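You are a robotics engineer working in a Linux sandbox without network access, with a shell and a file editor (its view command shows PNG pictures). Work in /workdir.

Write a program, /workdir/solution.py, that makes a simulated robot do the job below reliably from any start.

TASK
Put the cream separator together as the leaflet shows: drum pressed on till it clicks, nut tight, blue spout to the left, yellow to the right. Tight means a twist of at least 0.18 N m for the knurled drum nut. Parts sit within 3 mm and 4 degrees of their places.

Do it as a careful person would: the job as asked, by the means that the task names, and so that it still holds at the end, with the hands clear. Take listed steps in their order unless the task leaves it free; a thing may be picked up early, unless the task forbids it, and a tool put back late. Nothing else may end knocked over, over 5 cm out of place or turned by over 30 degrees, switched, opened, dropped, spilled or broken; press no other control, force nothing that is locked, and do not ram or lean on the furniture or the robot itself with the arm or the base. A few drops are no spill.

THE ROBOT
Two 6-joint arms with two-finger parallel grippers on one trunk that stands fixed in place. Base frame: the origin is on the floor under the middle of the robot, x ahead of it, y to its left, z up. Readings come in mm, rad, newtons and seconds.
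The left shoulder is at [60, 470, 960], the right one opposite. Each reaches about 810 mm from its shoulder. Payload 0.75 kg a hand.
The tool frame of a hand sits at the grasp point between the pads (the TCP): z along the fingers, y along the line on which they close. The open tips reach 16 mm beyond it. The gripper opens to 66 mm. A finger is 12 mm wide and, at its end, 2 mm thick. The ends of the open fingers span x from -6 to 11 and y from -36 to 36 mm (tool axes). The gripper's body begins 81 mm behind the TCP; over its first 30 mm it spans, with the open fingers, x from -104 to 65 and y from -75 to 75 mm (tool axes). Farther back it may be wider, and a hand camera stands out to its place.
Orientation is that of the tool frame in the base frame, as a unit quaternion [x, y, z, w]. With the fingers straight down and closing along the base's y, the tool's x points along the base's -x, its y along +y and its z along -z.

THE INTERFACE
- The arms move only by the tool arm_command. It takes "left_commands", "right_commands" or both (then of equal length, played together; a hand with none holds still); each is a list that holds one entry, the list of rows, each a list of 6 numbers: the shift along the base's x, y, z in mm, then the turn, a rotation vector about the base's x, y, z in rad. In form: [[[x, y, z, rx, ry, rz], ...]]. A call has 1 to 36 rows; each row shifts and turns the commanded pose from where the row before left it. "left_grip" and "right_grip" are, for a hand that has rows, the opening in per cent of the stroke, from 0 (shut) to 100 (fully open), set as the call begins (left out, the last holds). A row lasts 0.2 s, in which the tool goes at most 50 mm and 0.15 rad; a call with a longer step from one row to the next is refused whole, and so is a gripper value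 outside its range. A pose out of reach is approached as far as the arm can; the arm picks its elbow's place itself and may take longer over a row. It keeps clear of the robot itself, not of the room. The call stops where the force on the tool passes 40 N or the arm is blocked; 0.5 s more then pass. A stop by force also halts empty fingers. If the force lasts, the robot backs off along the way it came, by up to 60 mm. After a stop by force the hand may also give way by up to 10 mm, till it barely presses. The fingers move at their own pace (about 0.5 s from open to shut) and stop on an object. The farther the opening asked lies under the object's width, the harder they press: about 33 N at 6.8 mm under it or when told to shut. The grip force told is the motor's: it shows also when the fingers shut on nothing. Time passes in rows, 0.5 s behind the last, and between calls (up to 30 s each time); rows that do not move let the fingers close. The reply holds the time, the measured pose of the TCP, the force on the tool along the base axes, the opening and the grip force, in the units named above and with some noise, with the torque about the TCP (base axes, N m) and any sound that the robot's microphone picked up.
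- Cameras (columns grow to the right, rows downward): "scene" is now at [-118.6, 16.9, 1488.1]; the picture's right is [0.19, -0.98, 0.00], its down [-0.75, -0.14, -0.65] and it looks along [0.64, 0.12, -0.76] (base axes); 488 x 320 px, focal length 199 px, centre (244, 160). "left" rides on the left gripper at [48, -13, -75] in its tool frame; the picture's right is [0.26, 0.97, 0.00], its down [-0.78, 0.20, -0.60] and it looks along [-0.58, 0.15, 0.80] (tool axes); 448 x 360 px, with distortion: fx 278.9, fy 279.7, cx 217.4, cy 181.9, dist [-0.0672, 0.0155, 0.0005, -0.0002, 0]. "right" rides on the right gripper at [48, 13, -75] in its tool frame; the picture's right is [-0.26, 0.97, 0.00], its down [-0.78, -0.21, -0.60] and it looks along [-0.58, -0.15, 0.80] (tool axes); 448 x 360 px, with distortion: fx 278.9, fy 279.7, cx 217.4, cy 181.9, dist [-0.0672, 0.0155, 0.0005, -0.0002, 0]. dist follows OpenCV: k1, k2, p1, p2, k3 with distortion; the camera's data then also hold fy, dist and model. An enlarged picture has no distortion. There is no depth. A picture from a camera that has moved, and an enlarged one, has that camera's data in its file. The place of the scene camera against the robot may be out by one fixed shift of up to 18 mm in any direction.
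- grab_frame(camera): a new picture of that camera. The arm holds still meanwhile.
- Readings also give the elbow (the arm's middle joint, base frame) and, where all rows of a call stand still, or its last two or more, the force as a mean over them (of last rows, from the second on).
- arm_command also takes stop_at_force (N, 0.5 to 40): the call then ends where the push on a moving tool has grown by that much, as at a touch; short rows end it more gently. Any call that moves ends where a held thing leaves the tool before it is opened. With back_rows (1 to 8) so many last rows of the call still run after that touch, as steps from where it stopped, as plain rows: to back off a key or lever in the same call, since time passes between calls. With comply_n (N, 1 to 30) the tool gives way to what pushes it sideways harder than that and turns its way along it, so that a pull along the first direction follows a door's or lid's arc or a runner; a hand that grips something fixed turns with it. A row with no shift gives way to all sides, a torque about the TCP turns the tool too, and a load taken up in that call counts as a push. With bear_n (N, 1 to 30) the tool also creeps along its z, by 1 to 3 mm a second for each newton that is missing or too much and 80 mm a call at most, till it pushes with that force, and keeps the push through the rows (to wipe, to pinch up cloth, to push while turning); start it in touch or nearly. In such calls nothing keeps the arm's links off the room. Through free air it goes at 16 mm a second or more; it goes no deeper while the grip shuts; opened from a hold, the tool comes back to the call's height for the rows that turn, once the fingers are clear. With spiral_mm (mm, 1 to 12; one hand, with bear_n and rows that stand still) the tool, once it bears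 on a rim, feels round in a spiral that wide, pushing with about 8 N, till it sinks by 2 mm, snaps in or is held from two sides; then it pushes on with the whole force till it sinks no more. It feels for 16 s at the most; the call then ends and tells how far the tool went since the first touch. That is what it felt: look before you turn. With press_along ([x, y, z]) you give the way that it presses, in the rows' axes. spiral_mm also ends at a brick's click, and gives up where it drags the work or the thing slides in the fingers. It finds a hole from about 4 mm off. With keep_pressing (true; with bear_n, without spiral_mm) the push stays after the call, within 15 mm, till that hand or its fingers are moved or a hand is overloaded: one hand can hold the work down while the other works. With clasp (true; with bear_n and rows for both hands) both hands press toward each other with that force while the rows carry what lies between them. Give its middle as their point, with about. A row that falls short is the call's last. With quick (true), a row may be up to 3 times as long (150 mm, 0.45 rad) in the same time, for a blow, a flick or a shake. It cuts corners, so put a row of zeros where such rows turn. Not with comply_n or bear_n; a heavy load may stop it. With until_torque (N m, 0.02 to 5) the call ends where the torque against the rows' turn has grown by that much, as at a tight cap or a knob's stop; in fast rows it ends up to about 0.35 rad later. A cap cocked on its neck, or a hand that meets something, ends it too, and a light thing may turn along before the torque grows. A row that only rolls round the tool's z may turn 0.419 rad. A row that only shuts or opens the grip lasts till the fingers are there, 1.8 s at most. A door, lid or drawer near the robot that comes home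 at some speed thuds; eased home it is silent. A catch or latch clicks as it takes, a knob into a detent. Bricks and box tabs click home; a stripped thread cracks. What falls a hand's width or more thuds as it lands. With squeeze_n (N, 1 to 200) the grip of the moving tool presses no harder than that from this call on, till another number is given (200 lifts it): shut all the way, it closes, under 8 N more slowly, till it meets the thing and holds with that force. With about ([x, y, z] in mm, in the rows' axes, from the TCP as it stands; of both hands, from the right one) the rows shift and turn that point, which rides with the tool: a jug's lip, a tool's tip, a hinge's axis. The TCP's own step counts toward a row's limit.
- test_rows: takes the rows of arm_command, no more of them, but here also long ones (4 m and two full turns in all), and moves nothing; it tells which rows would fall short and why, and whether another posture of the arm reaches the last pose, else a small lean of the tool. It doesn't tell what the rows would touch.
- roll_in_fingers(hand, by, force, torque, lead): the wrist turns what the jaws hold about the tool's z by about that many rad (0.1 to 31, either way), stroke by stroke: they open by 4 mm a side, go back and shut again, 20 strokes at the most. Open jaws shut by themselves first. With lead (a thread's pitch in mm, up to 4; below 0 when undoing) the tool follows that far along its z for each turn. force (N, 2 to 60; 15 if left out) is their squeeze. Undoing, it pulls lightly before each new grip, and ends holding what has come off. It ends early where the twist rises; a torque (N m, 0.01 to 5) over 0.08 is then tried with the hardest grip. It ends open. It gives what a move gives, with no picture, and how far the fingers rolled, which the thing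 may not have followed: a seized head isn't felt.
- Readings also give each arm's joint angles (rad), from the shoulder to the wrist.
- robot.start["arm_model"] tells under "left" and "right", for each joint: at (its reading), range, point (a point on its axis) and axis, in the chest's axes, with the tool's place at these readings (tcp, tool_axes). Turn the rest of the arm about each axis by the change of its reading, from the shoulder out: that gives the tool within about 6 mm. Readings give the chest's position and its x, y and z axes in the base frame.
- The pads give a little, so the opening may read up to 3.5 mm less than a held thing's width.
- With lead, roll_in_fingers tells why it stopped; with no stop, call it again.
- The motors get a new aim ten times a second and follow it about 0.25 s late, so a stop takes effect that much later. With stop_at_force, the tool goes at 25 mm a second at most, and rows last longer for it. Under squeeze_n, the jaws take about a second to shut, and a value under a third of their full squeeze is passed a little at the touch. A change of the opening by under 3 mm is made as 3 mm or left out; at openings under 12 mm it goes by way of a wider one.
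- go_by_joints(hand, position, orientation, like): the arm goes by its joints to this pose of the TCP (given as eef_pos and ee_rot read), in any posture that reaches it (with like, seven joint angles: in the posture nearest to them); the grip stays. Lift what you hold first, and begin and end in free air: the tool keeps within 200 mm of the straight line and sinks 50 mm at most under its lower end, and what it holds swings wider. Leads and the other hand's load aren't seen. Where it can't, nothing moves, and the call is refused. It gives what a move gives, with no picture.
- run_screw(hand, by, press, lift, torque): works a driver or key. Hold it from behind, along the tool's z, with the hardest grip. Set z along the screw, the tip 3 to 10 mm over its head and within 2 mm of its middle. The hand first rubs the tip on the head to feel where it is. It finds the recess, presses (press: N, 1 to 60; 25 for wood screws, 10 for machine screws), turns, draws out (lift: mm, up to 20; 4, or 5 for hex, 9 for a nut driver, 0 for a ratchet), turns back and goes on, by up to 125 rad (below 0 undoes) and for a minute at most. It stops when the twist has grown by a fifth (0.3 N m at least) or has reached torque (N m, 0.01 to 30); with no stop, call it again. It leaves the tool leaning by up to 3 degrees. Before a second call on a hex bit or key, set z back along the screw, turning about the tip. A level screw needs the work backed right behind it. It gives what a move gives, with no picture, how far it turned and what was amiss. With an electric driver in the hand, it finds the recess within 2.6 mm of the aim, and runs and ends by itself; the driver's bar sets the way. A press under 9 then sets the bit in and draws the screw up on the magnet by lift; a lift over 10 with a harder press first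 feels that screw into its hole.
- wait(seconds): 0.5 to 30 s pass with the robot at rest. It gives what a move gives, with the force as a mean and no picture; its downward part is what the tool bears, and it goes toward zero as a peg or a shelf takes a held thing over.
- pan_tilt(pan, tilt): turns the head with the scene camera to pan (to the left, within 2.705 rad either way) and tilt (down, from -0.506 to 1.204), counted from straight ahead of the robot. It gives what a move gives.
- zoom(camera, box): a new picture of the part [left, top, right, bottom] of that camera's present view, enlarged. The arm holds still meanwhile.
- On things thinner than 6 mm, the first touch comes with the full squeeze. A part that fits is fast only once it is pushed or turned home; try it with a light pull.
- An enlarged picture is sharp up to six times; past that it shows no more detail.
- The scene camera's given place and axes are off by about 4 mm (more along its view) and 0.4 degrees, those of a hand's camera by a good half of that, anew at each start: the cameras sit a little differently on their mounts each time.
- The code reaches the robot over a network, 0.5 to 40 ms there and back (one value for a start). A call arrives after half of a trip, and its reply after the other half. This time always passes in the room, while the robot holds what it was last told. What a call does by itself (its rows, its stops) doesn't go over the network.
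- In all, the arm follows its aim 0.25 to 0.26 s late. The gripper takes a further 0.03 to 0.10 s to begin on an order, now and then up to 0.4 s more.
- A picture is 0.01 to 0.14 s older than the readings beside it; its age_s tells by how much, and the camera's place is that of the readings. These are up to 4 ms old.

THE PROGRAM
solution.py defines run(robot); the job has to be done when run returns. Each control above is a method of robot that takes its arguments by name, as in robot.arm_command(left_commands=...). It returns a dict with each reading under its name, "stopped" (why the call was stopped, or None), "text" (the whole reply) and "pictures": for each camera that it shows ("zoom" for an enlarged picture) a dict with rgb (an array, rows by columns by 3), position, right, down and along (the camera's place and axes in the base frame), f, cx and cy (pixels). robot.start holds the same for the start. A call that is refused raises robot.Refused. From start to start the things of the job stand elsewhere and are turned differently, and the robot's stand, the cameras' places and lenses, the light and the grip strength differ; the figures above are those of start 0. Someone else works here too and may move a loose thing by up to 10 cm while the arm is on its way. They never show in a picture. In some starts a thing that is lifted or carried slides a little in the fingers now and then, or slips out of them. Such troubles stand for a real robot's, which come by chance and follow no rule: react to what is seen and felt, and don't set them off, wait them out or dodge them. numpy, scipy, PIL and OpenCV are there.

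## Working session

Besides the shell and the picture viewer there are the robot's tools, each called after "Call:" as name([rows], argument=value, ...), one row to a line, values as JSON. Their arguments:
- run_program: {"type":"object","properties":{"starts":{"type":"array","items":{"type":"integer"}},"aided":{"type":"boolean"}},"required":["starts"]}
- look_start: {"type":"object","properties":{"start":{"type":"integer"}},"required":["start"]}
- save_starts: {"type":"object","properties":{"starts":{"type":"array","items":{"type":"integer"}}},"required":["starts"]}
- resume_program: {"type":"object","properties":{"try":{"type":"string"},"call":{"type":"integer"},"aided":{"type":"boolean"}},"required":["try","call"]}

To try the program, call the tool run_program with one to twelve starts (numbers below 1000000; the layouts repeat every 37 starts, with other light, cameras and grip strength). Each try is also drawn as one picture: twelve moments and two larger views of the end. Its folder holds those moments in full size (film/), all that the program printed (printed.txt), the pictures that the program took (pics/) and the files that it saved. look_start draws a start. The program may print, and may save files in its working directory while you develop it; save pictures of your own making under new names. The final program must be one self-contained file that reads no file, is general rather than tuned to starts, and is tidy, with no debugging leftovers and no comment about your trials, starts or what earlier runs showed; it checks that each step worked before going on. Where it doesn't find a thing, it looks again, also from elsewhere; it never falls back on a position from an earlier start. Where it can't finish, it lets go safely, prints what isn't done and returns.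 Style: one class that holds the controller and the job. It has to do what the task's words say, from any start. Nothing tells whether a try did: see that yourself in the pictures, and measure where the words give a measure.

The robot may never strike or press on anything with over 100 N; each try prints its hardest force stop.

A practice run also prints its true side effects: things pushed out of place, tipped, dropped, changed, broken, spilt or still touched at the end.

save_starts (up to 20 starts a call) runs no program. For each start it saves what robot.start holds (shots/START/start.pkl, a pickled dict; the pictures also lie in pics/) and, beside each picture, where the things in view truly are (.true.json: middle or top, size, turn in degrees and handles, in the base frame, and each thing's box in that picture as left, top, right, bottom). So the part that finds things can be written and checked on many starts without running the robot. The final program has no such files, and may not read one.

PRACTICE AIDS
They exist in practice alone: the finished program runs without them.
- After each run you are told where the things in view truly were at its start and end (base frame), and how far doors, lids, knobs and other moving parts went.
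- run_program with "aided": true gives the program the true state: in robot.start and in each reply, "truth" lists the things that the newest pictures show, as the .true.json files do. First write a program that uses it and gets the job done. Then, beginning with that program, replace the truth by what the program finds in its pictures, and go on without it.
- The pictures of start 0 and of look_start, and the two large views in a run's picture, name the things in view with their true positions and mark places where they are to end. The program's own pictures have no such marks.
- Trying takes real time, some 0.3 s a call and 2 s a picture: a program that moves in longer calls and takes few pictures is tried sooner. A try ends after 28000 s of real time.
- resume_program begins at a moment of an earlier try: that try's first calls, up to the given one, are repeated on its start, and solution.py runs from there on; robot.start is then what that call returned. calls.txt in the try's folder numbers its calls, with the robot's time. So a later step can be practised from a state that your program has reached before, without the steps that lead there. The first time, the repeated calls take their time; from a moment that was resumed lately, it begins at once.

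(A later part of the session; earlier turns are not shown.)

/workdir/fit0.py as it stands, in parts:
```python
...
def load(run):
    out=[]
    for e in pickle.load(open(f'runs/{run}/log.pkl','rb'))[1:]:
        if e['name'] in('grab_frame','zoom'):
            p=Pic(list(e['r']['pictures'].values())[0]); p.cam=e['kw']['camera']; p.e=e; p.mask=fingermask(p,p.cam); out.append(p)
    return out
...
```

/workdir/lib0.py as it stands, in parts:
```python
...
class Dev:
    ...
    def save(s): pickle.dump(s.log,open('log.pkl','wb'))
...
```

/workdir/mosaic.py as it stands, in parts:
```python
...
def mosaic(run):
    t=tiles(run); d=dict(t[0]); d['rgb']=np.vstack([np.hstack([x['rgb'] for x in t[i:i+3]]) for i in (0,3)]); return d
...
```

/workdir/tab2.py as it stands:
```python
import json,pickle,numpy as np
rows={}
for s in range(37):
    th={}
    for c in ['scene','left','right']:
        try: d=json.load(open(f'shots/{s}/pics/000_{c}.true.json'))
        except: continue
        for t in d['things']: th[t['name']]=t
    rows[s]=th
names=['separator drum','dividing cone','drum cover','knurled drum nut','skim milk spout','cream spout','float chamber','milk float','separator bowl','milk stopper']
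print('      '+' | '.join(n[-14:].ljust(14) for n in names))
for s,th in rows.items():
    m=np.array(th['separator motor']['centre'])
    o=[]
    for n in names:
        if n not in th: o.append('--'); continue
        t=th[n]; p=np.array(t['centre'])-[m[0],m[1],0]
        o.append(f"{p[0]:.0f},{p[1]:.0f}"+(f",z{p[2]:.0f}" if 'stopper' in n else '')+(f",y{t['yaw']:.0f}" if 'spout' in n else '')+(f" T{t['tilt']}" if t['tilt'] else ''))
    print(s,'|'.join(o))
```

```bash
cd /workdir; cat src/h_motion.py src/i_plan.py
```

```text
    # ------------------------------------------------------------ moving

    def command_for(self, hand, q, sense=0.0, push=0.0):
        """The pose to command so that the soft joints, moving in a sense, rest at q and push down."""
        links = link_frames(q)
        weight, effort = weight_torques(links), joint_torques(links, links[5][:3, 3], -push * UP)
        play = JOINT_PLAY + (0, 0.001 * abs(weight[1]), 0, 0, 0, 0)
        sense = np.clip(sense + effort / 0.1, -1, 1)
        return frame(SHOULDERS[hand]) @ link_frames(q + JOINT_GIVE * (effort - weight) + play * sense)[5]

    def send(self, hand, poses, **options):
        """Plays commanded poses as rows; tells whether they all ran."""
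        rows = []
        for pose in poses:
            step = np.r_[(pose - self.aim[hand])[:3, 3], untwist(pose @ inv(self.aim[hand]))[3:]]
            count = int(max(norm(step[:3]) / 48, norm(step[3:]) / 0.145)) + 1
            rows += [(step / count).tolist()] * count
            self.aim[hand] = pose
        for first in range(0, len(rows), 36):
            self.read(self.robot.arm_command(**{hand + "_commands": [rows[first:first + 36]]}, **options))
            if self.now["stopped"] or "out of reach" in self.now["text"]:
                self.aim[hand], self.trim[hand] = self.command_for(hand, self.q[hand]), np.zeros(6)
                return False
        return True

    def drive(self, hand, path, speed=30.0, push=0.0, learn=True, **options):
        """Follows joint angles from where the arm is, at so many mm a row, easing in and out."""
        fine = [self.q[hand]]
        for q in path:
            fine += list(np.linspace(fine[-1], q, int(abs(q - fine[-1]).max() / 0.05) + 2)[1:])
        tools = [link_frames(q)[5] for q in fine]
        steps = np.array([untwist(inv(a) @ b) for a, b in zip(tools, tools[1:])])
        way = np.r_[0, np.cumsum(np.maximum(norm(steps[:, :3], axis=1) / speed, norm(steps[:, 3:], axis=1) / 0.11))]
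        count = int(way[-1]) + (3 if way[-1] > 1.5 else 2)
        pace = np.minimum(np.minimum(np.arange(count), np.arange(count)[::-1]) + 1, 3)
        marks = np.cumsum(pace) / pace.sum() * way[-1]
        poses, last, sense = [], fine[0], np.zeros(6)
        for q in np.stack([np.interp(marks, way, column) for column in np.transpose(fine)], 1):
            sense = np.clip(sense + (q - last) / (0.001, 0.001, 0.002, 0.003, 0.003, 0.004), -1, 1)
            poses.append(self.command_for(hand, q + self.trim[hand], sense, push))
            last = q
        done = self.send(hand, poses, **options)
        if done and learn:
            self.trim[hand] += 0.5 * np.clip(fine[-1] - self.q[hand], -0.012, 0.012)
        return done

    def grip(self, hand, opening, **options):
        self.opening[hand] = opening
        self.send(hand, [self.aim[hand]] * 3, **{hand + "_grip": min(100 * opening / STROKE, 100)}, **options)
        return self.now[hand + "_gripper_width"]

    def line(self, hand, start, end):
        """Joint angles along a straight move of the tool, or None if it leaves the joints' ranges."""
        step = untwist(inv(start) @ end)
        shares = np.linspace(0, 1, int(norm(step[:3]) / 8 + norm(step[3:]) / 0.1) + 2)[1:]
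        path = self.solve(hand, np.array([start @ twist(share * step) for share in shares]))
        return list(path) if within_range(path, 0.08).all() else None

    def slide(self, hand, tool, speed=12.0, **options):
        """Moves the tool straight to a pose."""
        path = self.line(hand, self.tool(hand), tool)
        return path is not None and self.drive(hand, path, speed, **options)

    def settle(self, hand, tool, tolerance=0.6):
        """Corrects until the tool is at a pose; tells whether it got near."""
        for _ in range(4):
            miss = untwist(inv(tool) @ self.tool(hand))
            if norm(miss[:3]) + 50 * norm(miss[3:]) < tolerance or not self.slide(hand, tool):
                break
        return norm(untwist(inv(tool) @ self.tool(hand))[:3]) < tolerance + 2

    # ------------------------------------------------------------ keeping clear

    def terrain(self, hand=None, without=None, extra=()):
        """Height maps of all that stands in a hand's way, with a narrow and a wide margin."""
        spots = MAP_CORNER + MAP_CELL * (np.indices(MAP_SHAPE).transpose(1, 2, 0) + 0.5)
        heights = np.where(spots[..., 0] < TRUNK_FRONT, TRUNK_TOP, self.ground(spots)).astype(np.float32)
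        clouds = [moved(self.pose(name), SKINS[name]) for name in self.anchor
                  if name not in (without, "board") and self.held.get(name, "") != hand]
        if hand:
            clouds += [moved(pose, body.skin) + shift for body, pose in self.arm_bodies(OTHER[hand])
                       for shift in ((8, 8, 8), (8, -8, 8), (-8, 8, 8), (-8, -8, 8))]
        points = np.vstack(clouds + list(extra))
        np.maximum.at(heights, map_cells(points), points[:, 2].astype(np.float32))
        return Record(narrow=cv2.dilate(heights, np.ones((3, 3))) + 1.0,
                      wide=cv2.dilate(heights, cv2.getStructuringElement(cv2.MORPH_ELLIPSE, (15, 15))) + 12.0)

    def hand_points(self, hand, width):
        """Points on a hand in tool axes, with the part that it holds."""
        finger = FINGER.skin + (0, width / 2, 0)
        palm = [body.skin + 3 * unit(body.skin - body.centre) for body in PALM + [CAMERA_CASE[hand]]]
        return np.vstack([finger, finger * (1, -1, 1)] + palm)

    def clearance(self, hand, q, points, heights):
        """How far the given points of the tool and the forearm stay above a height map."""
        links = self.links(hand, q)
        points = np.vstack([moved(links[5], points), moved(links[2], ARM_LINK.skin)])
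        return (points[:, 2] - heights[map_cells(points)]).min()

    def route(self, hand, goal, opening):
        """A clear path to the joint angles: straight, or by way of raised ends."""
        terrain = self.terrain(hand)
        points = np.vstack([self.hand_points(hand, opening)] + [
            moved(inv(self.tool(hand)) @ self.pose(name), SPARSE[name]) for name in self.held
            if self.held[name] == hand])

        def exits(q):
            tool = self.links(hand, q)[5]
            homeward = unit(np.r_[SHOULDERS[hand][:2] - tool[:2, 3], 0])
            floor = min(0, self.clearance(hand, q, points, terrain.narrow)) - 0.5
            for rise, back in ((0, 0), (25, 0), (50, 0), (50, 40), (90, 0), (90, 50), (90, 110), (140, 0),
                               (140, 70), (140, 150), (200, 0), (200, 100), (200, 200), (270, 120), (30, 100)):
                path = self.line(hand, tool, frame(rise * UP + back * homeward) @ tool)
                if (path is not None and self.clearance(hand, path[-1], points, terrain.wide) > 0
                        and all(self.clearance(hand, p, points, terrain.narrow) > floor for p in path)):
                    yield rise + back, path

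        def free(a, b):
            return all(self.clearance(hand, q, points, terrain.wide) > 0
                       for q in np.linspace(a, b, int((abs(b - a) @ (60, 50, 35, 20, 20, 12))) + 2))

        pairs = sorted(itertools.product(exits(self.q[hand]), exits(goal)), key=lambda pair: pair[0][0] + pair[1][0])
        for detour in ([], [PARKED[hand] * (0, 1, 1, 1, 1, 1) + (goal[0], 0, 0, 0, 0, 0)], [PARKED[hand]]):
            for (_, out), (_, back) in pairs:
                stops = [out[-1], *detour, back[-1]]
                if all(free(a, b) for a, b in zip(stops, stops[1:])):
                    return out + detour + back[::-1] + [goal]
        return None

    def travel(self, hand, goal, opening=None):
        """Takes a hand to the joint angles through free air; an empty one changes its opening there."""
        width = self.now[hand + "_gripper_width"]
        path = self.route(hand, goal, width if opening is None else opening)
        if path is None:
            return False
        if opening is not None and abs(opening - width) > 2:
            self.grip(hand, opening)
        return self.drive(hand, path)

    def park(self, hand):
        return abs(self.q[hand] - PARKED[hand]).max() < 0.1 or self.travel(hand, PARKED[hand])

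    # ------------------------------------------------------------ planning

    def seat(self, name):
        return raised(self.pose("motor"), SEATS[name]) @ about(2, HEADINGS.get(name, 0.0))

    def goals(self, name):
        """The poses in which a part may be set on the separator, with what speaks against each."""
        seat = raised(self.seat(name), DROPS.get(name, 0))
        if name == "stopper":
            return [(seat @ turn, 0 if i % 18 == 0 else 12) for i, turn in enumerate(TURNS)]
        return [(seat, 0)]

    def stages(self, name, terrain):
        """Poses on free parts of the board where a part can be put down to be taken anew."""
        if name == "stopper":
            attitudes = TURNS[::3] @ LYING
        else:
            attitudes = TURNS[:1] if name in ROUND else TURNS[::3]
        foot = SPARSE[name][SPARSE[name][:, 2] < 3] if name != "stopper" else SPARSE[name]
        board, found = self.pose("board")[:3, 3], []
        for x, y in itertools.product(np.arange(-140, 70, 25), np.arange(-330, 331, 30)):
            for attitude in attitudes:
                pose = frame(board + (x, y, 0) - moved(attitude, SHAPES[name][0].centre) * (1, 1, 0)) @ attitude
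                pose = raised(pose, -moved(attitude, SPARSE[name])[:, 2].min())
                if ((abs(moved(pose, foot) - board)[:, :2] < BOARD_HALF + (15 if name in WIDE else -8)).all()
                        and terrain.wide[map_cells(moved(pose, SPARSE[name][:400]))].max() < board[2] + 13):
                    found.append(pose)
        found.sort(key=lambda pose: pose[0, 3] + 0.4 * abs(pose[1, 3]))
        return [(pose, 4.0) for pose in found[:500:1 + min(len(found), 500) // 150]]

    @staticmethod
    def hover_height(name, pose, terrain):
        """How far a part has to rise from a pose to be free of what is under it."""
        points = moved(pose, SPARSE[name])
        return max(terrain.narrow[map_cells(points)].max() - points[:, 2].min(), 5) + 9

    def way_in(self, hand, tool, opening, terrain):
        """The pose from which the open hand can come straight to a tool pose, if there is one."""
        points = self.hand_points(hand, opening)
        there = moved(tool, points)
        if (there[:, 2] < terrain.narrow[map_cells(there)]).any():
            return None
        for upward in (0, 0.6, 3):
            outside = frame(45 * unit(upward * UP - tool[:3, 2])) @ tool
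            path = self.line(hand, tool, outside)
            if (path is not None and within_range(path[-1])
                    and all(self.clearance(hand, q, points, terrain.narrow) > 0 for q in path)):
                return outside
        return None

    def end_costs(self, hand, name, pose, tools, terrain):
        """What speaks against having a part at a pose, and just above it, with each of the grips."""
        tools = pose @ tools
        low, high = (strain(self.solve(hand, raised(tools, rise)))
                     for rise in (0, self.hover_height(name, pose, terrain)))
        return (low + high) / 2 + np.where(tools[..., 2, 2] > -0.05, np.inf, 0)

    def plan(self, name, goals, start=None, extra=(), must_stage=False):
        """The next move of a part toward one of the goals: straight there, else to a stage."""
        start = self.pose(name) if start is None else start
        kinds, hands = grips_of(name), list(SIDE)
        tools, base = np.array([kind.tools for kind in kinds]), np.array([kind.cost for kind in kinds])[:, None]
        bare = self.terrain(without=name)
        later = self.terrain(without=name, extra=extra)
        maps = [self.terrain(without=name, extra=[moved(start, SKINS[name])])] + [later] * len(goals)
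        ends, sound = [(start, 0.0)] + goals, set()

        def costs_at(i):
            return np.array([self.end_costs(hand, name, ends[i][0], tools, maps[i] if i else bare)
                             for hand in hands]) + ends[i][1] + base / 2

        def joined(costs):
            return costs.min(-1, keepdims=True) if name in ROUND else costs

        def leg(first, lasts):
            """The cheapest hand and grip from one end to one of several, as (end, hand, kind, turn) twice."""
            total = joined(costs[first]) + joined(costs[lasts])
            last, hand, kind, turn = np.unravel_index(total.argmin(), total.shape)
            return [(end, hand, kind, costs[end, hand, kind].argmin() if name in ROUND else turn)
                    for end in (first, lasts[last])]

        def holds(entry):
            end, hand, kind, turn = entry
            if entry not in sound and self.way_in(hands[hand], ends[end][0] @ tools[kind, turn],
                                                  kinds[kind].opening, maps[end]) is None:
                costs[entry] = np.inf
                return False
            sound.add(entry)
            return True

        costs, finals = np.array([costs_at(i) for i in range(len(ends))]), list(range(1, len(ends)))
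        stages = []
        for _ in range(6000):
            onward = joined(costs[finals]).min(0)
            direct = np.inf if must_stage else (joined(costs[0]) + onward).min()
            if direct > 11 and not stages:
                more = self.stages(name, later)
                stages = list(range(len(ends), len(ends) + len(more))) or [0]
                ends, maps = ends + more, maps + [later] * len(more)
                costs = np.array(list(costs) + [costs_at(i) for i in range(len(costs), len(ends))], np.float32)
            staged = np.array([np.inf])
            if stages and stages[0]:
                between = joined(costs[stages[0]:])
                staged = sum((between + end).min((1, 2, 3)) for end in (joined(costs[0]), onward))
            if min(direct, staged.min()) == np.inf:
                return None
            stage = stages[staged.argmin()] if staged.min() < direct else None
            entries = leg(0, finals) if stage is None else leg(0, [stage]) + leg(stage, finals)
            if all(holds(entry) for entry in entries):
                (_, hand, kind, turn), (end, _, _, end_turn) = entries[:2]
                return Record(name=name, hand=hands[hand], kind=kinds[kind], tool=tools[kind, turn],
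                              goal=ends[end][0] @ tools[kind, end_turn] @ inv(tools[kind, turn]),
                              final=stage is None, cost=min(direct, staged.min()))
        return None
```

```bash
cd /workdir; cat off.py t4.py t6.py mosaic.py collect.py; ls runs
```

```text
"""offline helpers"""
import sys; sys.path.insert(0,'/workdir')
import build; build.build()
from sep import *
import sep,pickle,json,glob,time
from PIL import Image
from mosaic import mosaic
np.set_printoptions(precision=2,suppress=True,linewidth=220)
NAMES={'separator motor':'motor','separator drum':'drum','dividing cone':'cone','drum cover':'cover','knurled drum nut':'nut','skim milk spout':'blue spout','cream spout':'yellow spout','float chamber':'chamber','milk float':'float','separator bowl':'bowl','milk stopper':'stopper','dairy board':'board'}
def things(s): return {NAMES[t['name']]:t for t in json.load(open(f'/workdir/shots/{s%37}/pics/000_scene.true.json'))['things'] if t['name'] in NAMES}
def true_pose(n,t):
    P=frame([*t['centre'][:2],t['foot_top_z'][0]],(0,0,np.radians(t['yaw'])))
    if n=='board': return frame([*t['centre'][:2],758])
    return P@frame((0,{'blue spout':40.5,'yellow spout':33}.get(n,0),0))
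def fake(s,cls=None):
    st=pickle.load(open(f'/workdir/shots/{s%37}/start.pkl','rb')); a=(cls or Assembler)(Record(start=st))
    for h in SIDE: a.q[h]=np.array([.25*SIDE[h],-.55,1.95,0,1.6,0]); a.reading[h]=a.tool(h)
    return a
def overlay(a,pic,names=None,sc=1,col=(255,0,0)):
    im=cv2.resize(pic.rgb,None,fx=sc,fy=sc,interpolation=cv2.INTER_CUBIC)
    for v in a.views([pic],names or list(a.anchor),a.state):
        for p in (a.traced(v,a.state)[0]+.5)*sc-.5: cv2.circle(im,tuple(np.round(p*16).astype(int)),int(10*sc**.5),col,-1,cv2.LINE_AA,4)
    return im
def sheet(ims,fn='/workdir/v/a.png',cols=3):
    h=max(i.shape[0] for i in ims); w=max(i.shape[1] for i in ims); M=np.zeros((h*((len(ims)+cols-1)//cols),w*min(cols,len(ims)),3),np.uint8)
    for k,i in enumerate(ims): M[(k//cols)*h:(k//cols)*h+i.shape[0],(k%cols)*w:(k%cols)*w+i.shape[1]]=i
    Image.fromarray(M).save(fn)
from off import *
ims=[]
for s in map(int,sys.argv[1:]):
    a=fake(s); pic=picture('scene',mosaic(f'013_start{s}')); th=things(s); t0=time.time(); I=[np.eye(4)]
    e=a.find('motor',[pic],I,np.array([380,-300.]),np.array([720,300.])); m=a.pose('motor')[:2,3]
    a.cov[:]=fake(s).cov; a.state[:6]=0; M=frame((*m,758)); a.assume('motor',M,[0]*6); a.assume('board',M@frame((-50,0,0)),[2,2,0,0,0,0]); a.assume('holder',M@frame((40,145,0)),[2,2,0,0,0,0])
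    v=a.fit([pic],['motor','board','holder']); b=a.pose('board')[:2,3]; off=true_pose('motor',th['motor'])[:3,3]-a.pose('motor')[:3,3]
    out=f'{s} mot{e:.1f} {[round(float(x.quality),2) for x in v]} {(a.pose("holder")-M)[:2,3]}'
    for n in ('leaflet','bowl','yellow spout','blue spout','chamber','drum','cover','cone','float','nut','stopper'):
        lo,hi=b-(215,530),b+(310,530); att=I
        if n=='leaflet': att=about(2,np.radians(np.arange(-24,25,3)))@about(1,.53); lo,hi=b+(220,-500),b+(440,200)
        if n=='stopper': att=about(2,np.radians(np.arange(0,180,20)))
        t=time.time(); e=a.find(n,[pic],att,lo,hi)
        if n=='stopper' and e<2:
            e=a.find(n,[pic],[about(2,y)@about(0,1.62)@about(2,r) for y in np.radians(np.arange(0,360,15)) for r in (0,1.05,2.1)],lo,hi)
        out+=f' {n[:3]}{e:.1f}'
        if e and n in th:
            X=moved(a.pose(n),SKINS[n]); L=SKINS[n]; c=moved(a.pose(n),(L.max(0)+L.min(0))/2); err=norm(c+off-th[n]['centre']); dt=np.degrees(lean(a.pose(n)))-th[n]['tilt']
            dy=(np.degrees(untwist(a.pose(n))[5])-th[n]['yaw']+90)%180-90 if n not in ROUND else 0
            if err>2 or abs(dt)>2 or abs(dy)>2: out+=f'(!{err:.1f},{dt:.0f},{dy:.0f})'
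    print(out,'%.0fs %.0fs'%(time.time()-t0,time.time()-t)); ims.append(cv2.resize(overlay(a,pic),None,fx=.5,fy=.5,interpolation=cv2.INTER_AREA))
sheet(ims,cols=2)
from off import *
def setup(s):
    a=fake(s); th=things(s)
    for n in th:
        P=true_pose(n,th[n]); t=th[n]
        if n=='motor': P=frame(P[:3,3])
        if t['tilt']>45: P=a.resting(n,np.array(t['centre']),about(2,np.radians({1:36,17:-68,25:-94}[s]))@LYING)
        elif t['tilt']: P=frame([*t['centre'][:2],752])
        a.assume(n,P,[0]*6)
        if 'board' not in a.anchor: a.assume('board',true_pose('board',th['board']),[0]*6)
    a.assume('holder',a.pose('motor')@frame((40,145,0)),[0]*6); return a
def desc(a,m):
    T=a.pose(m.name)@m.tool; G=m.goal@m.tool; t=lambda T:np.degrees(np.arccos(-T[2,2]))
    return f"{m.hand[0].upper()}{m.kind.width:.0f}/{t(T):.0f}"+(f"-{t(G):.0f}" if abs(t(G)-t(T))>3 else '')+f"c{m.cost:.0f}"
if __name__=='__main__':
  for s in map(int,sys.argv[1:]):
    a=setup(s); t0=time.time(); out=f'{s}: '
    for n in SEATS:
        out+=' '+n[:3]+':'
        for k in range(3):
            m=a.plan(n,a.goals(n))
            if m is None: out+='NONE'; break
            out+=desc(a,m)+('' if m.final else '>')
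            if m.final: break
            a.assume(n,m.goal,[0]*6)
        a.assume(n,a.seat(n),[0]*6)
    print(out,'%.0fs'%(time.time()-t0),flush=True)
import glob,json,numpy as np,cv2
from PIL import Image
def tiles(run):
    out=[]
    for f in sorted(glob.glob(f'/workdir/runs/{run}/pics/*_zoom.png'))[:6]:
        d=json.load(open(f[:-3]+'json')); d['rgb']=np.array(Image.open(f).convert('RGB')); out.append(d)
    return out
def mosaic(run):
    t=tiles(run); d=dict(t[0]); d['rgb']=np.vstack([np.hstack([x['rgb'] for x in t[i:i+3]]) for i in (0,3)]); return d
if __name__=='__main__':
    import sys
    ims=[cv2.resize(mosaic(r)['rgb'],None,fx=.5,fy=.5,interpolation=cv2.INTER_AREA) for r in sys.argv[1:]]
    Image.fromarray(np.vstack([np.hstack(ims[i:i+2]) for i in range(0,len(ims),2)])).save('v/a.png')
    print([(t['f'],t['cx'],t['cy']) for t in tiles(sys.argv[1])])
import sys; sys.path.insert(0,'/workdir')
exec(open('/workdir/src/a_head.py').read()+open('/workdir/src/b_shapes.py').read())
import pickle
def run(robot):
    log=[]; now=[robot.start]
    truth=robot.start['truth']
    rd=lambda h:frame(now[0][h+'_eef_pos'],Rotation.from_quat(now[0][h+'_ee_rot']).as_rotvec())
    qm=lambda h:joint_angles(inv(frame(SHOULDERS[h]))@rd(h))
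    fk=lambda h,q:frame(SHOULDERS[h])@link_frames(q)[5]
    G=JOINT_GIVE*[0,1,1,1,1,0]
    aim={h:fk(h,qm(h)-G*weight_torques(link_frames(qm(h)))) for h in SHOULDERS}
    def call(name,**kw):
        r=getattr(robot,name)(**kw)
        if 'left_eef_pos' in r: now[0]=r
        if r['stopped'] or 'reach' in r['text']: print(r['text'][:300])
        log.append(dict(name=name,kw=kw,r=r,now={k:v for k,v in now[0].items() if k!='pictures'},aim=dict(aim))); return r
    def go(Q):
        n=int(max(np.abs(Q[h]-qm(h)).sum()/.12 for h in Q))+3; rows={h:[] for h in Q}; q0={h:qm(h) for h in Q}
        for f0 in range(0,n,30):
            rows={h:[] for h in Q}
            for f in (np.arange(f0,min(n,f0+30))+1)/n:
                for h in Q:
                    q=q0[h]+f*(Q[h]-q0[h]); P=fk(h,q-G*weight_torques(link_frames(q)))
                    rows[h].append(list(np.r_[(P-aim[h])[:3,3],untwist(P@inv(aim[h]))[3:]])); aim[h]=P
            call('arm_command',quick=True,**{h+'_commands':[rows[h]+[[0]*6]] for h in Q})
    park={h:np.array([.25*SIDE[h],-.55,1.95,0,1.6,0]) for h in SIDE}
    go(park); call('pan_tilt',pan=0,tilt=.87); s=call('grab_frame',camera='scene')['pictures']['scene']
    for top in (70,150):
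        for left in (61,183,305): call('zoom',camera='scene',box=[left,top,left+122,top+80])
    M=[t for t in log[-7]['r']['truth'] if t['name']=='separator motor'][0]['centre']; M=np.array([M[0],M[1],840.])
    for h in SIDE:
        az=np.arctan2(M[1]-SHOULDERS[h][1],M[0]-60)
        for daz,el,D,roll in((0,50,380,0),(35,32,330,30),(-35,28,330,-30)):
            R=tool_pointing(az+np.radians(daz),np.radians(90-el-36))@about(2,np.radians(roll)); p,a=map(np.array,CAMERA_MOUNT[h])
            P=frame(M-R[:3,:3]@(p+D*unit(a)))@R; q=joint_angles(inv(frame(SHOULDERS[h]))@P)
            if not within_range(q): print('range',h,daz,q.round(2)); continue
            go({h:q}); call('grab_frame',camera=h)
        if h=='left': go({h:park[h]})
    pickle.dump(log,open('log.pkl','wb'))
002_start1
004_start0
005_start0
006_start0
007_start0
008_start0
009_start1
009_start2
009_start3
009_start4
010_start1
010_start2
010_start3
011_start2
012_start0
013_start1
013_start14
013_start17
013_start20
013_start25
013_start28
013_start31
013_start33
013_start35
013_start36
013_start7
013_start9
```

View /workdir/start0/pics/000_scene.png

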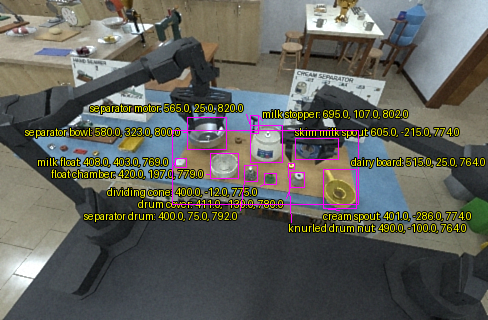

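```bash
cd /workdir; python -c "
from mosaic import *
m=mosaic('013_start1'); print(m['rgb'].shape, m['f'], m['cx'], m['cy'], [k for k in m]); Image.fromarray(m['rgb']).save('v/a.png')"; python t4.py 1 7 2>&1 | tail -3; cp v/a.png v/b.png; python -c "
from mosaic import *
m=mosaic('013_start1'); Image.fromarray(m['rgb']).save('v/a.png')"; python tab2.py | head -45
```

```text
(640, 1464, 3) 739.1 732.0 360.0 ['position', 'right', 'down', 'along', 'f', 'cx', 'cy', 'age_s', 'rgb']
1 mot8.2 [0.87, 0.79, 0.74] [ 39.52 145.4 ] lea7.0 bow8.1 yel7.4 blu5.5 cha7.5 dru3.5 cov2.9 con1.1 flo2.2 nut2.3 sto0.0 17s 9s
7 mot9.3 [0.91, 0.59, 0.74] [ 39.45 144.72] lea7.0 bow8.0 yel8.2 blu6.2(!3.3,0,-2) cha7.9 dru3.9 cov3.7 con2.3 flo2.9(!2.5,0,0) nut2.3 sto3.2 9s 1s
      separator drum | dividing cone  | drum cover     | urled drum nut | kim milk spout | cream spout    | float chamber  | milk float     | separator bowl | milk stopper  
0 -165,50|-165,-37|-154,-155|-75,-125|40,-240,y0|-164,-311,y107|-145,172|-157,378|15,298|130,82,z802
1 -165,50|-165,-37|-144,-156|-75,-125|40,-240,y0|-164,-321,y-38|-145,172|-167,324|112,279|-13,97,z774 T80
2 -165,50|-211,-24|-175,-160|-90,-125|40,-240,y0|-157,-307,y-67|-160,196|-150,329|86,311|113,-45,z810
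3 -186,48|-165,-37|-206,-143|-56,-148|40,-240,y0|-125,-287,y180|-149,204|-120,360|53,301|122,145,z802
4 -165,50|-165,-37|-165,-123|-77,-110|40,-240,y0|-153,-295,y50|-145,172|-226,276 T17|15,298|131,90,z802
5 -187,60|-165,-37|-202,-122|-75,-125|40,-240,y0|-143,-315,y133|-192,209|-144,362|15,298|107,125,z810
6 -188,57|-187,-28|-147,-136|-75,-125|40,-240,y0|-125,-287,y180|-177,220|-95,344|78,311|110,136,z810
7 -226,52 T15|-173,-48|-165,-123|-75,-125|40,-240,y0|-156,-269,y102|-155,197|-124,370|15,298|32,114,z810
8 -168,66|-165,-37|-168,-140|-11,-111|25,-246,y-1|-153,-313,y-26|-178,210|-132,352|15,298|55,121,z810
9 -165,50|-231,-35 T12|-134,-129|-68,-113|38,-285,y-1|-150,-287,y179|-145,172|-225,321 T18|15,298|63,167,z810
10 -214,50|-165,-37|-141,-115|-65,-148|40,-240,y0|-125,-287,y180|-186,187|-175,392|15,298|64,-107,z810
11 -165,50|-165,-37|-189,-134|-75,-125|40,-240,y0|-144,-266,y-89|-145,172|-224,308 T19|15,298|87,114,z810
12 -194,42|-151,-100|-23,148|-75,-125|40,-240,y0|-159,-281,y23|-145,172|-151,355|15,298|55,119,z810
13 -205,55|-165,-37|-142,-155|-59,-110|40,-240,y0|-165,-327,y-34|-145,172|-41,153|67,303|39,116,z810
14 -198,40|-165,-37|-183,-123|-103,-154|40,-240,y0|-128,-298,y-27|-145,172|-130,314|122,242 T8|137,63,z802
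15 -188,40|-176,-36|-165,-123|-75,-125|40,-240,y0|-125,-287,y180|-178,173|-207,375|61,269|126,73,z802
16 -203,41|-144,-137|-12,-134|-75,-125|33,-291,y-2|-125,-287,y180|-145,172|-136,274|20,312|105,-79,z810
17 -203,59|-165,-37|-165,-123|-61,-111|40,-240,y0|-153,-268,y-65|-154,224|-164,340|110,286|189,198,z759 T93
18 -165,50|-201,-82|-156,-167|-63,-175|40,-240,y0|-161,-316,y-65|-145,172|-124,317|94,294|108,128,z810
19 -214,16|-57,132|-202,-115|-97,-132|28,-234,y-172|-125,-287,y180|-180,155|-118,388|15,298|96,152,z810
20 -158,61|-227,-62 T14|-158,-162|-55,-192|40,-240,y0|-191,-309,y7|-145,172|-189,346|15,298|13,183,z810
21 -207,61|-165,-37|-185,-133|-66,-112|40,-240,y0|-125,-287,y180|-145,172|-221,298 T22|15,298|132,152,z802
22 -206,30|-33,142|-197,-117|-105,-160|40,-240,y0|-173,-310,y16|-176,163|-178,379|95,317|137,-1,z802
23 -165,50|-165,-37|-148,-148|-64,-116|40,-240,y0|-161,-316,y-6|-145,172|-170,344|36,287|132,138,z802
24 -165,50|-165,-37|-210,-128|-60,-140|40,-240,y0|-122,-287,y-8|-183,177|-195,322|97,314|80,119,z810
25 -165,50|-165,-37|-165,-123|-75,-125|40,-240,y0|-164,-291,y-20|-145,172|-194,296|15,298|-32,168,z767 T93
26 -204,59|-158,-30|-171,-181|-51,-167|40,-240,y0|-131,-333,y-9|-145,172|-184,326|15,298|110,149,z810
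27 -209,54|-123,110|-165,-123|-75,-125|40,-240,y0|-141,-275,y-36|-174,247|-163,387|15,298|131,78,z802
28 -165,50|-227,-35 T14|-207,-127|-75,-152|40,-240,y0|-125,-287,y-180|-177,170|-199,344|15,298|13,136,z810
29 -165,50|-165,-37|-165,-123|-101,-143|40,-240,y0|-125,-287,y180|-145,172|-152,382|15,298|110,173,z810
30 -227,50 T15|-165,-37|-165,-123|-75,-125|40,-240,y0|-152,-272,y17|-145,172|-102,369|99,287|126,138,z802
31 -178,57|-213,-48|-209,-130|-63,-149|40,-240,y0|-142,-312,y-140|-130,174|-226,338 T17|86,319|128,-59,z802
32 -165,50|-165,-37|-202,-129|-98,-152|40,-240,y0|-142,-316,y-96|-145,172|-180,365|114,266|91,126,z810
33 -202,62|-221,-25 T17|-97,-132|-16,-108|40,-240,y0|-125,-287,y-180|-191,228|-143,363|15,298|124,128,z802
34 -165,50|-204,-82|-213,-161|-137,-181|40,-240,y0|-151,-331,y32|-194,222|-227,356 T16|36,235|127,31,z802
35 -165,50|-165,-37|-225,-121 T14|-128,-147|40,-240,y0|-152,-303,y-30|-145,172|-176,354|15,298|122,-8,z802
36 -165,50|-192,-27|-222,-130 T16|-88,-158|40,-240,y0|-125,-287,y-180|-145,172|-143,395|15,298|130,165,z802
```

View /workdir/v/a.png

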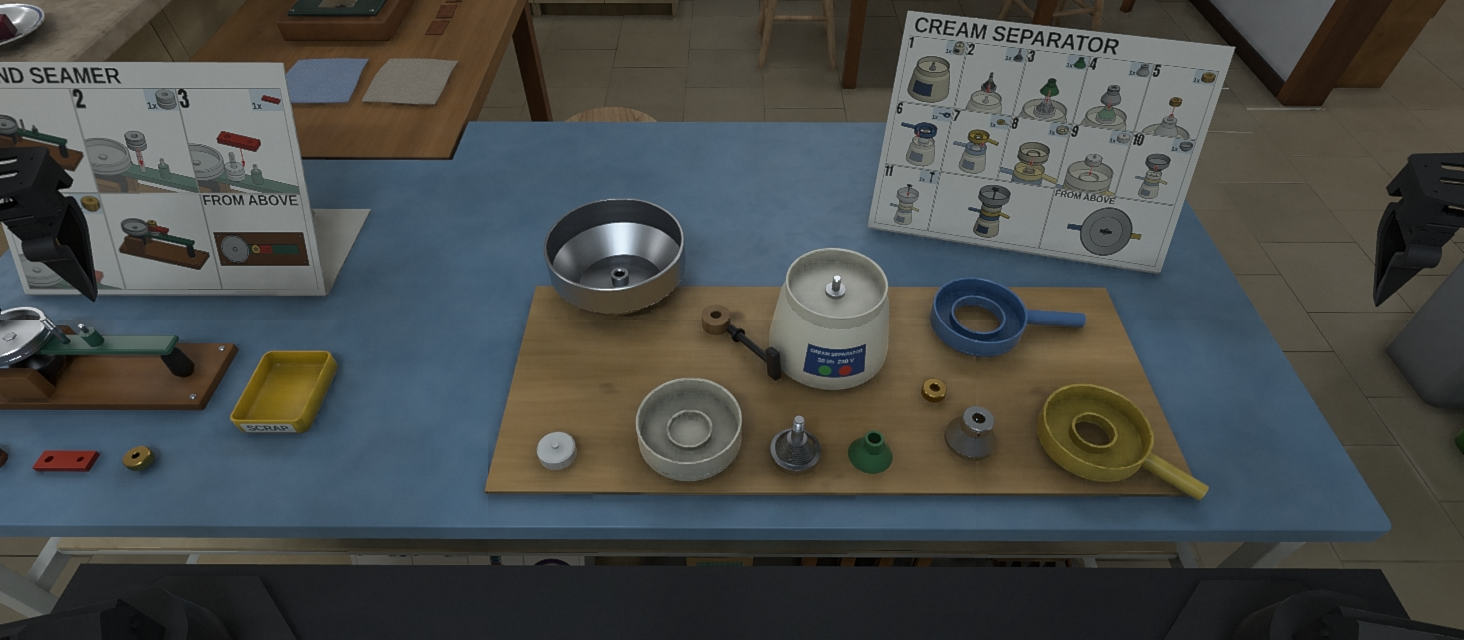

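```bash
cd /workdir; python - <<'E'
import pickle
L=pickle.load(open('runs/008_start0/log.pkl','rb'))
for e in L[:6]:
    r=e['r'] if 'r' in e else e
    print(e.get('name'), list(r.get('pictures',{})), [k for k in r if k!='pictures'][:40] if e is L[0] else '')
print(L[0]['r']['text'][:900])
E
head -5 runs/013_start1/calls.txt; ls runs/013_start1 runs/013_start1/film
```

```text
start ['scene', 'right', 'left'] ['stopped', 'text', 't', 'left_eef_pos', 'left_ee_rot', 'left_contact_force', 'left_moment', 'left_gripper_width', 'left_grasp_force', 'left_joint angles', 'left_elbow', 'right_eef_pos', 'right_ee_rot', 'right_contact_force', 'right_moment', 'right_gripper_width', 'right_grasp_force', 'right_joint angles', 'right_elbow', 'chest position', 'chest axes', 'head pan, tilt', 'arm_model']
arm_command [] 
arm_command [] 
grab_frame ['scene'] 
zoom ['zoom'] 
arm_command [] 
t: 0.0
left_eef_pos: [294.3, 196.7, 1110.5]
left_ee_rot: [0.002, 1.0, 0.007, -0.007]
left_contact_force: [0.2, 0.1, 0.9]
left_moment: [-0.01, 0.05, -0.02]
left_gripper_width: 66.1
left_grasp_force: 0.1
left_joint angles: [0.86, 0.03, 0.0, 1.367, 0.002, 1.766, 0.857]
left_elbow: [104.9, 418.1, 1258.2]
right_eef_pos: [271.6, -97.2, 1057.8]
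right_ee_rot: [-0.003, 1.0, -0.01, -0.007]
right_contact_force: [0.1, -0.1, -0.2]
right_moment: [0.01, -0.03, 0.0]
right_gripper_width: 66.1
right_grasp_force: 0.0
right_joint angles: [1.054, 0.258, 0.0, 1.237, 0.003, 1.669, 1.047]
right_elbow: [126.0, -352.8, 1235.0]
chest position: [0.1, 0.1, 960.0]
chest axes: [[1.0, 0.0, 0.0], [0.0, 1.0, 0.0], [0.0, 0.0, 1.0]]
head pan, tilt: [0.188, 0.864]
1 6.7 s arm_command
2 8.9 s arm_command
3 10.0 s pan_tilt
4 10.0 s grab_frame
5 10.1 s zoom
runs/013_start1:
calls.txt
film
film.png
pics
printed.txt
solution.py

runs/013_start1/film:
00_0s.png
01_0s.png
02_7s.png
03_7s.png
04_7s.png
05_7s.png
06_10s.png
07_10s.png
08_10s.png
09_10s.png
10_10s.png
11_10s.png
```

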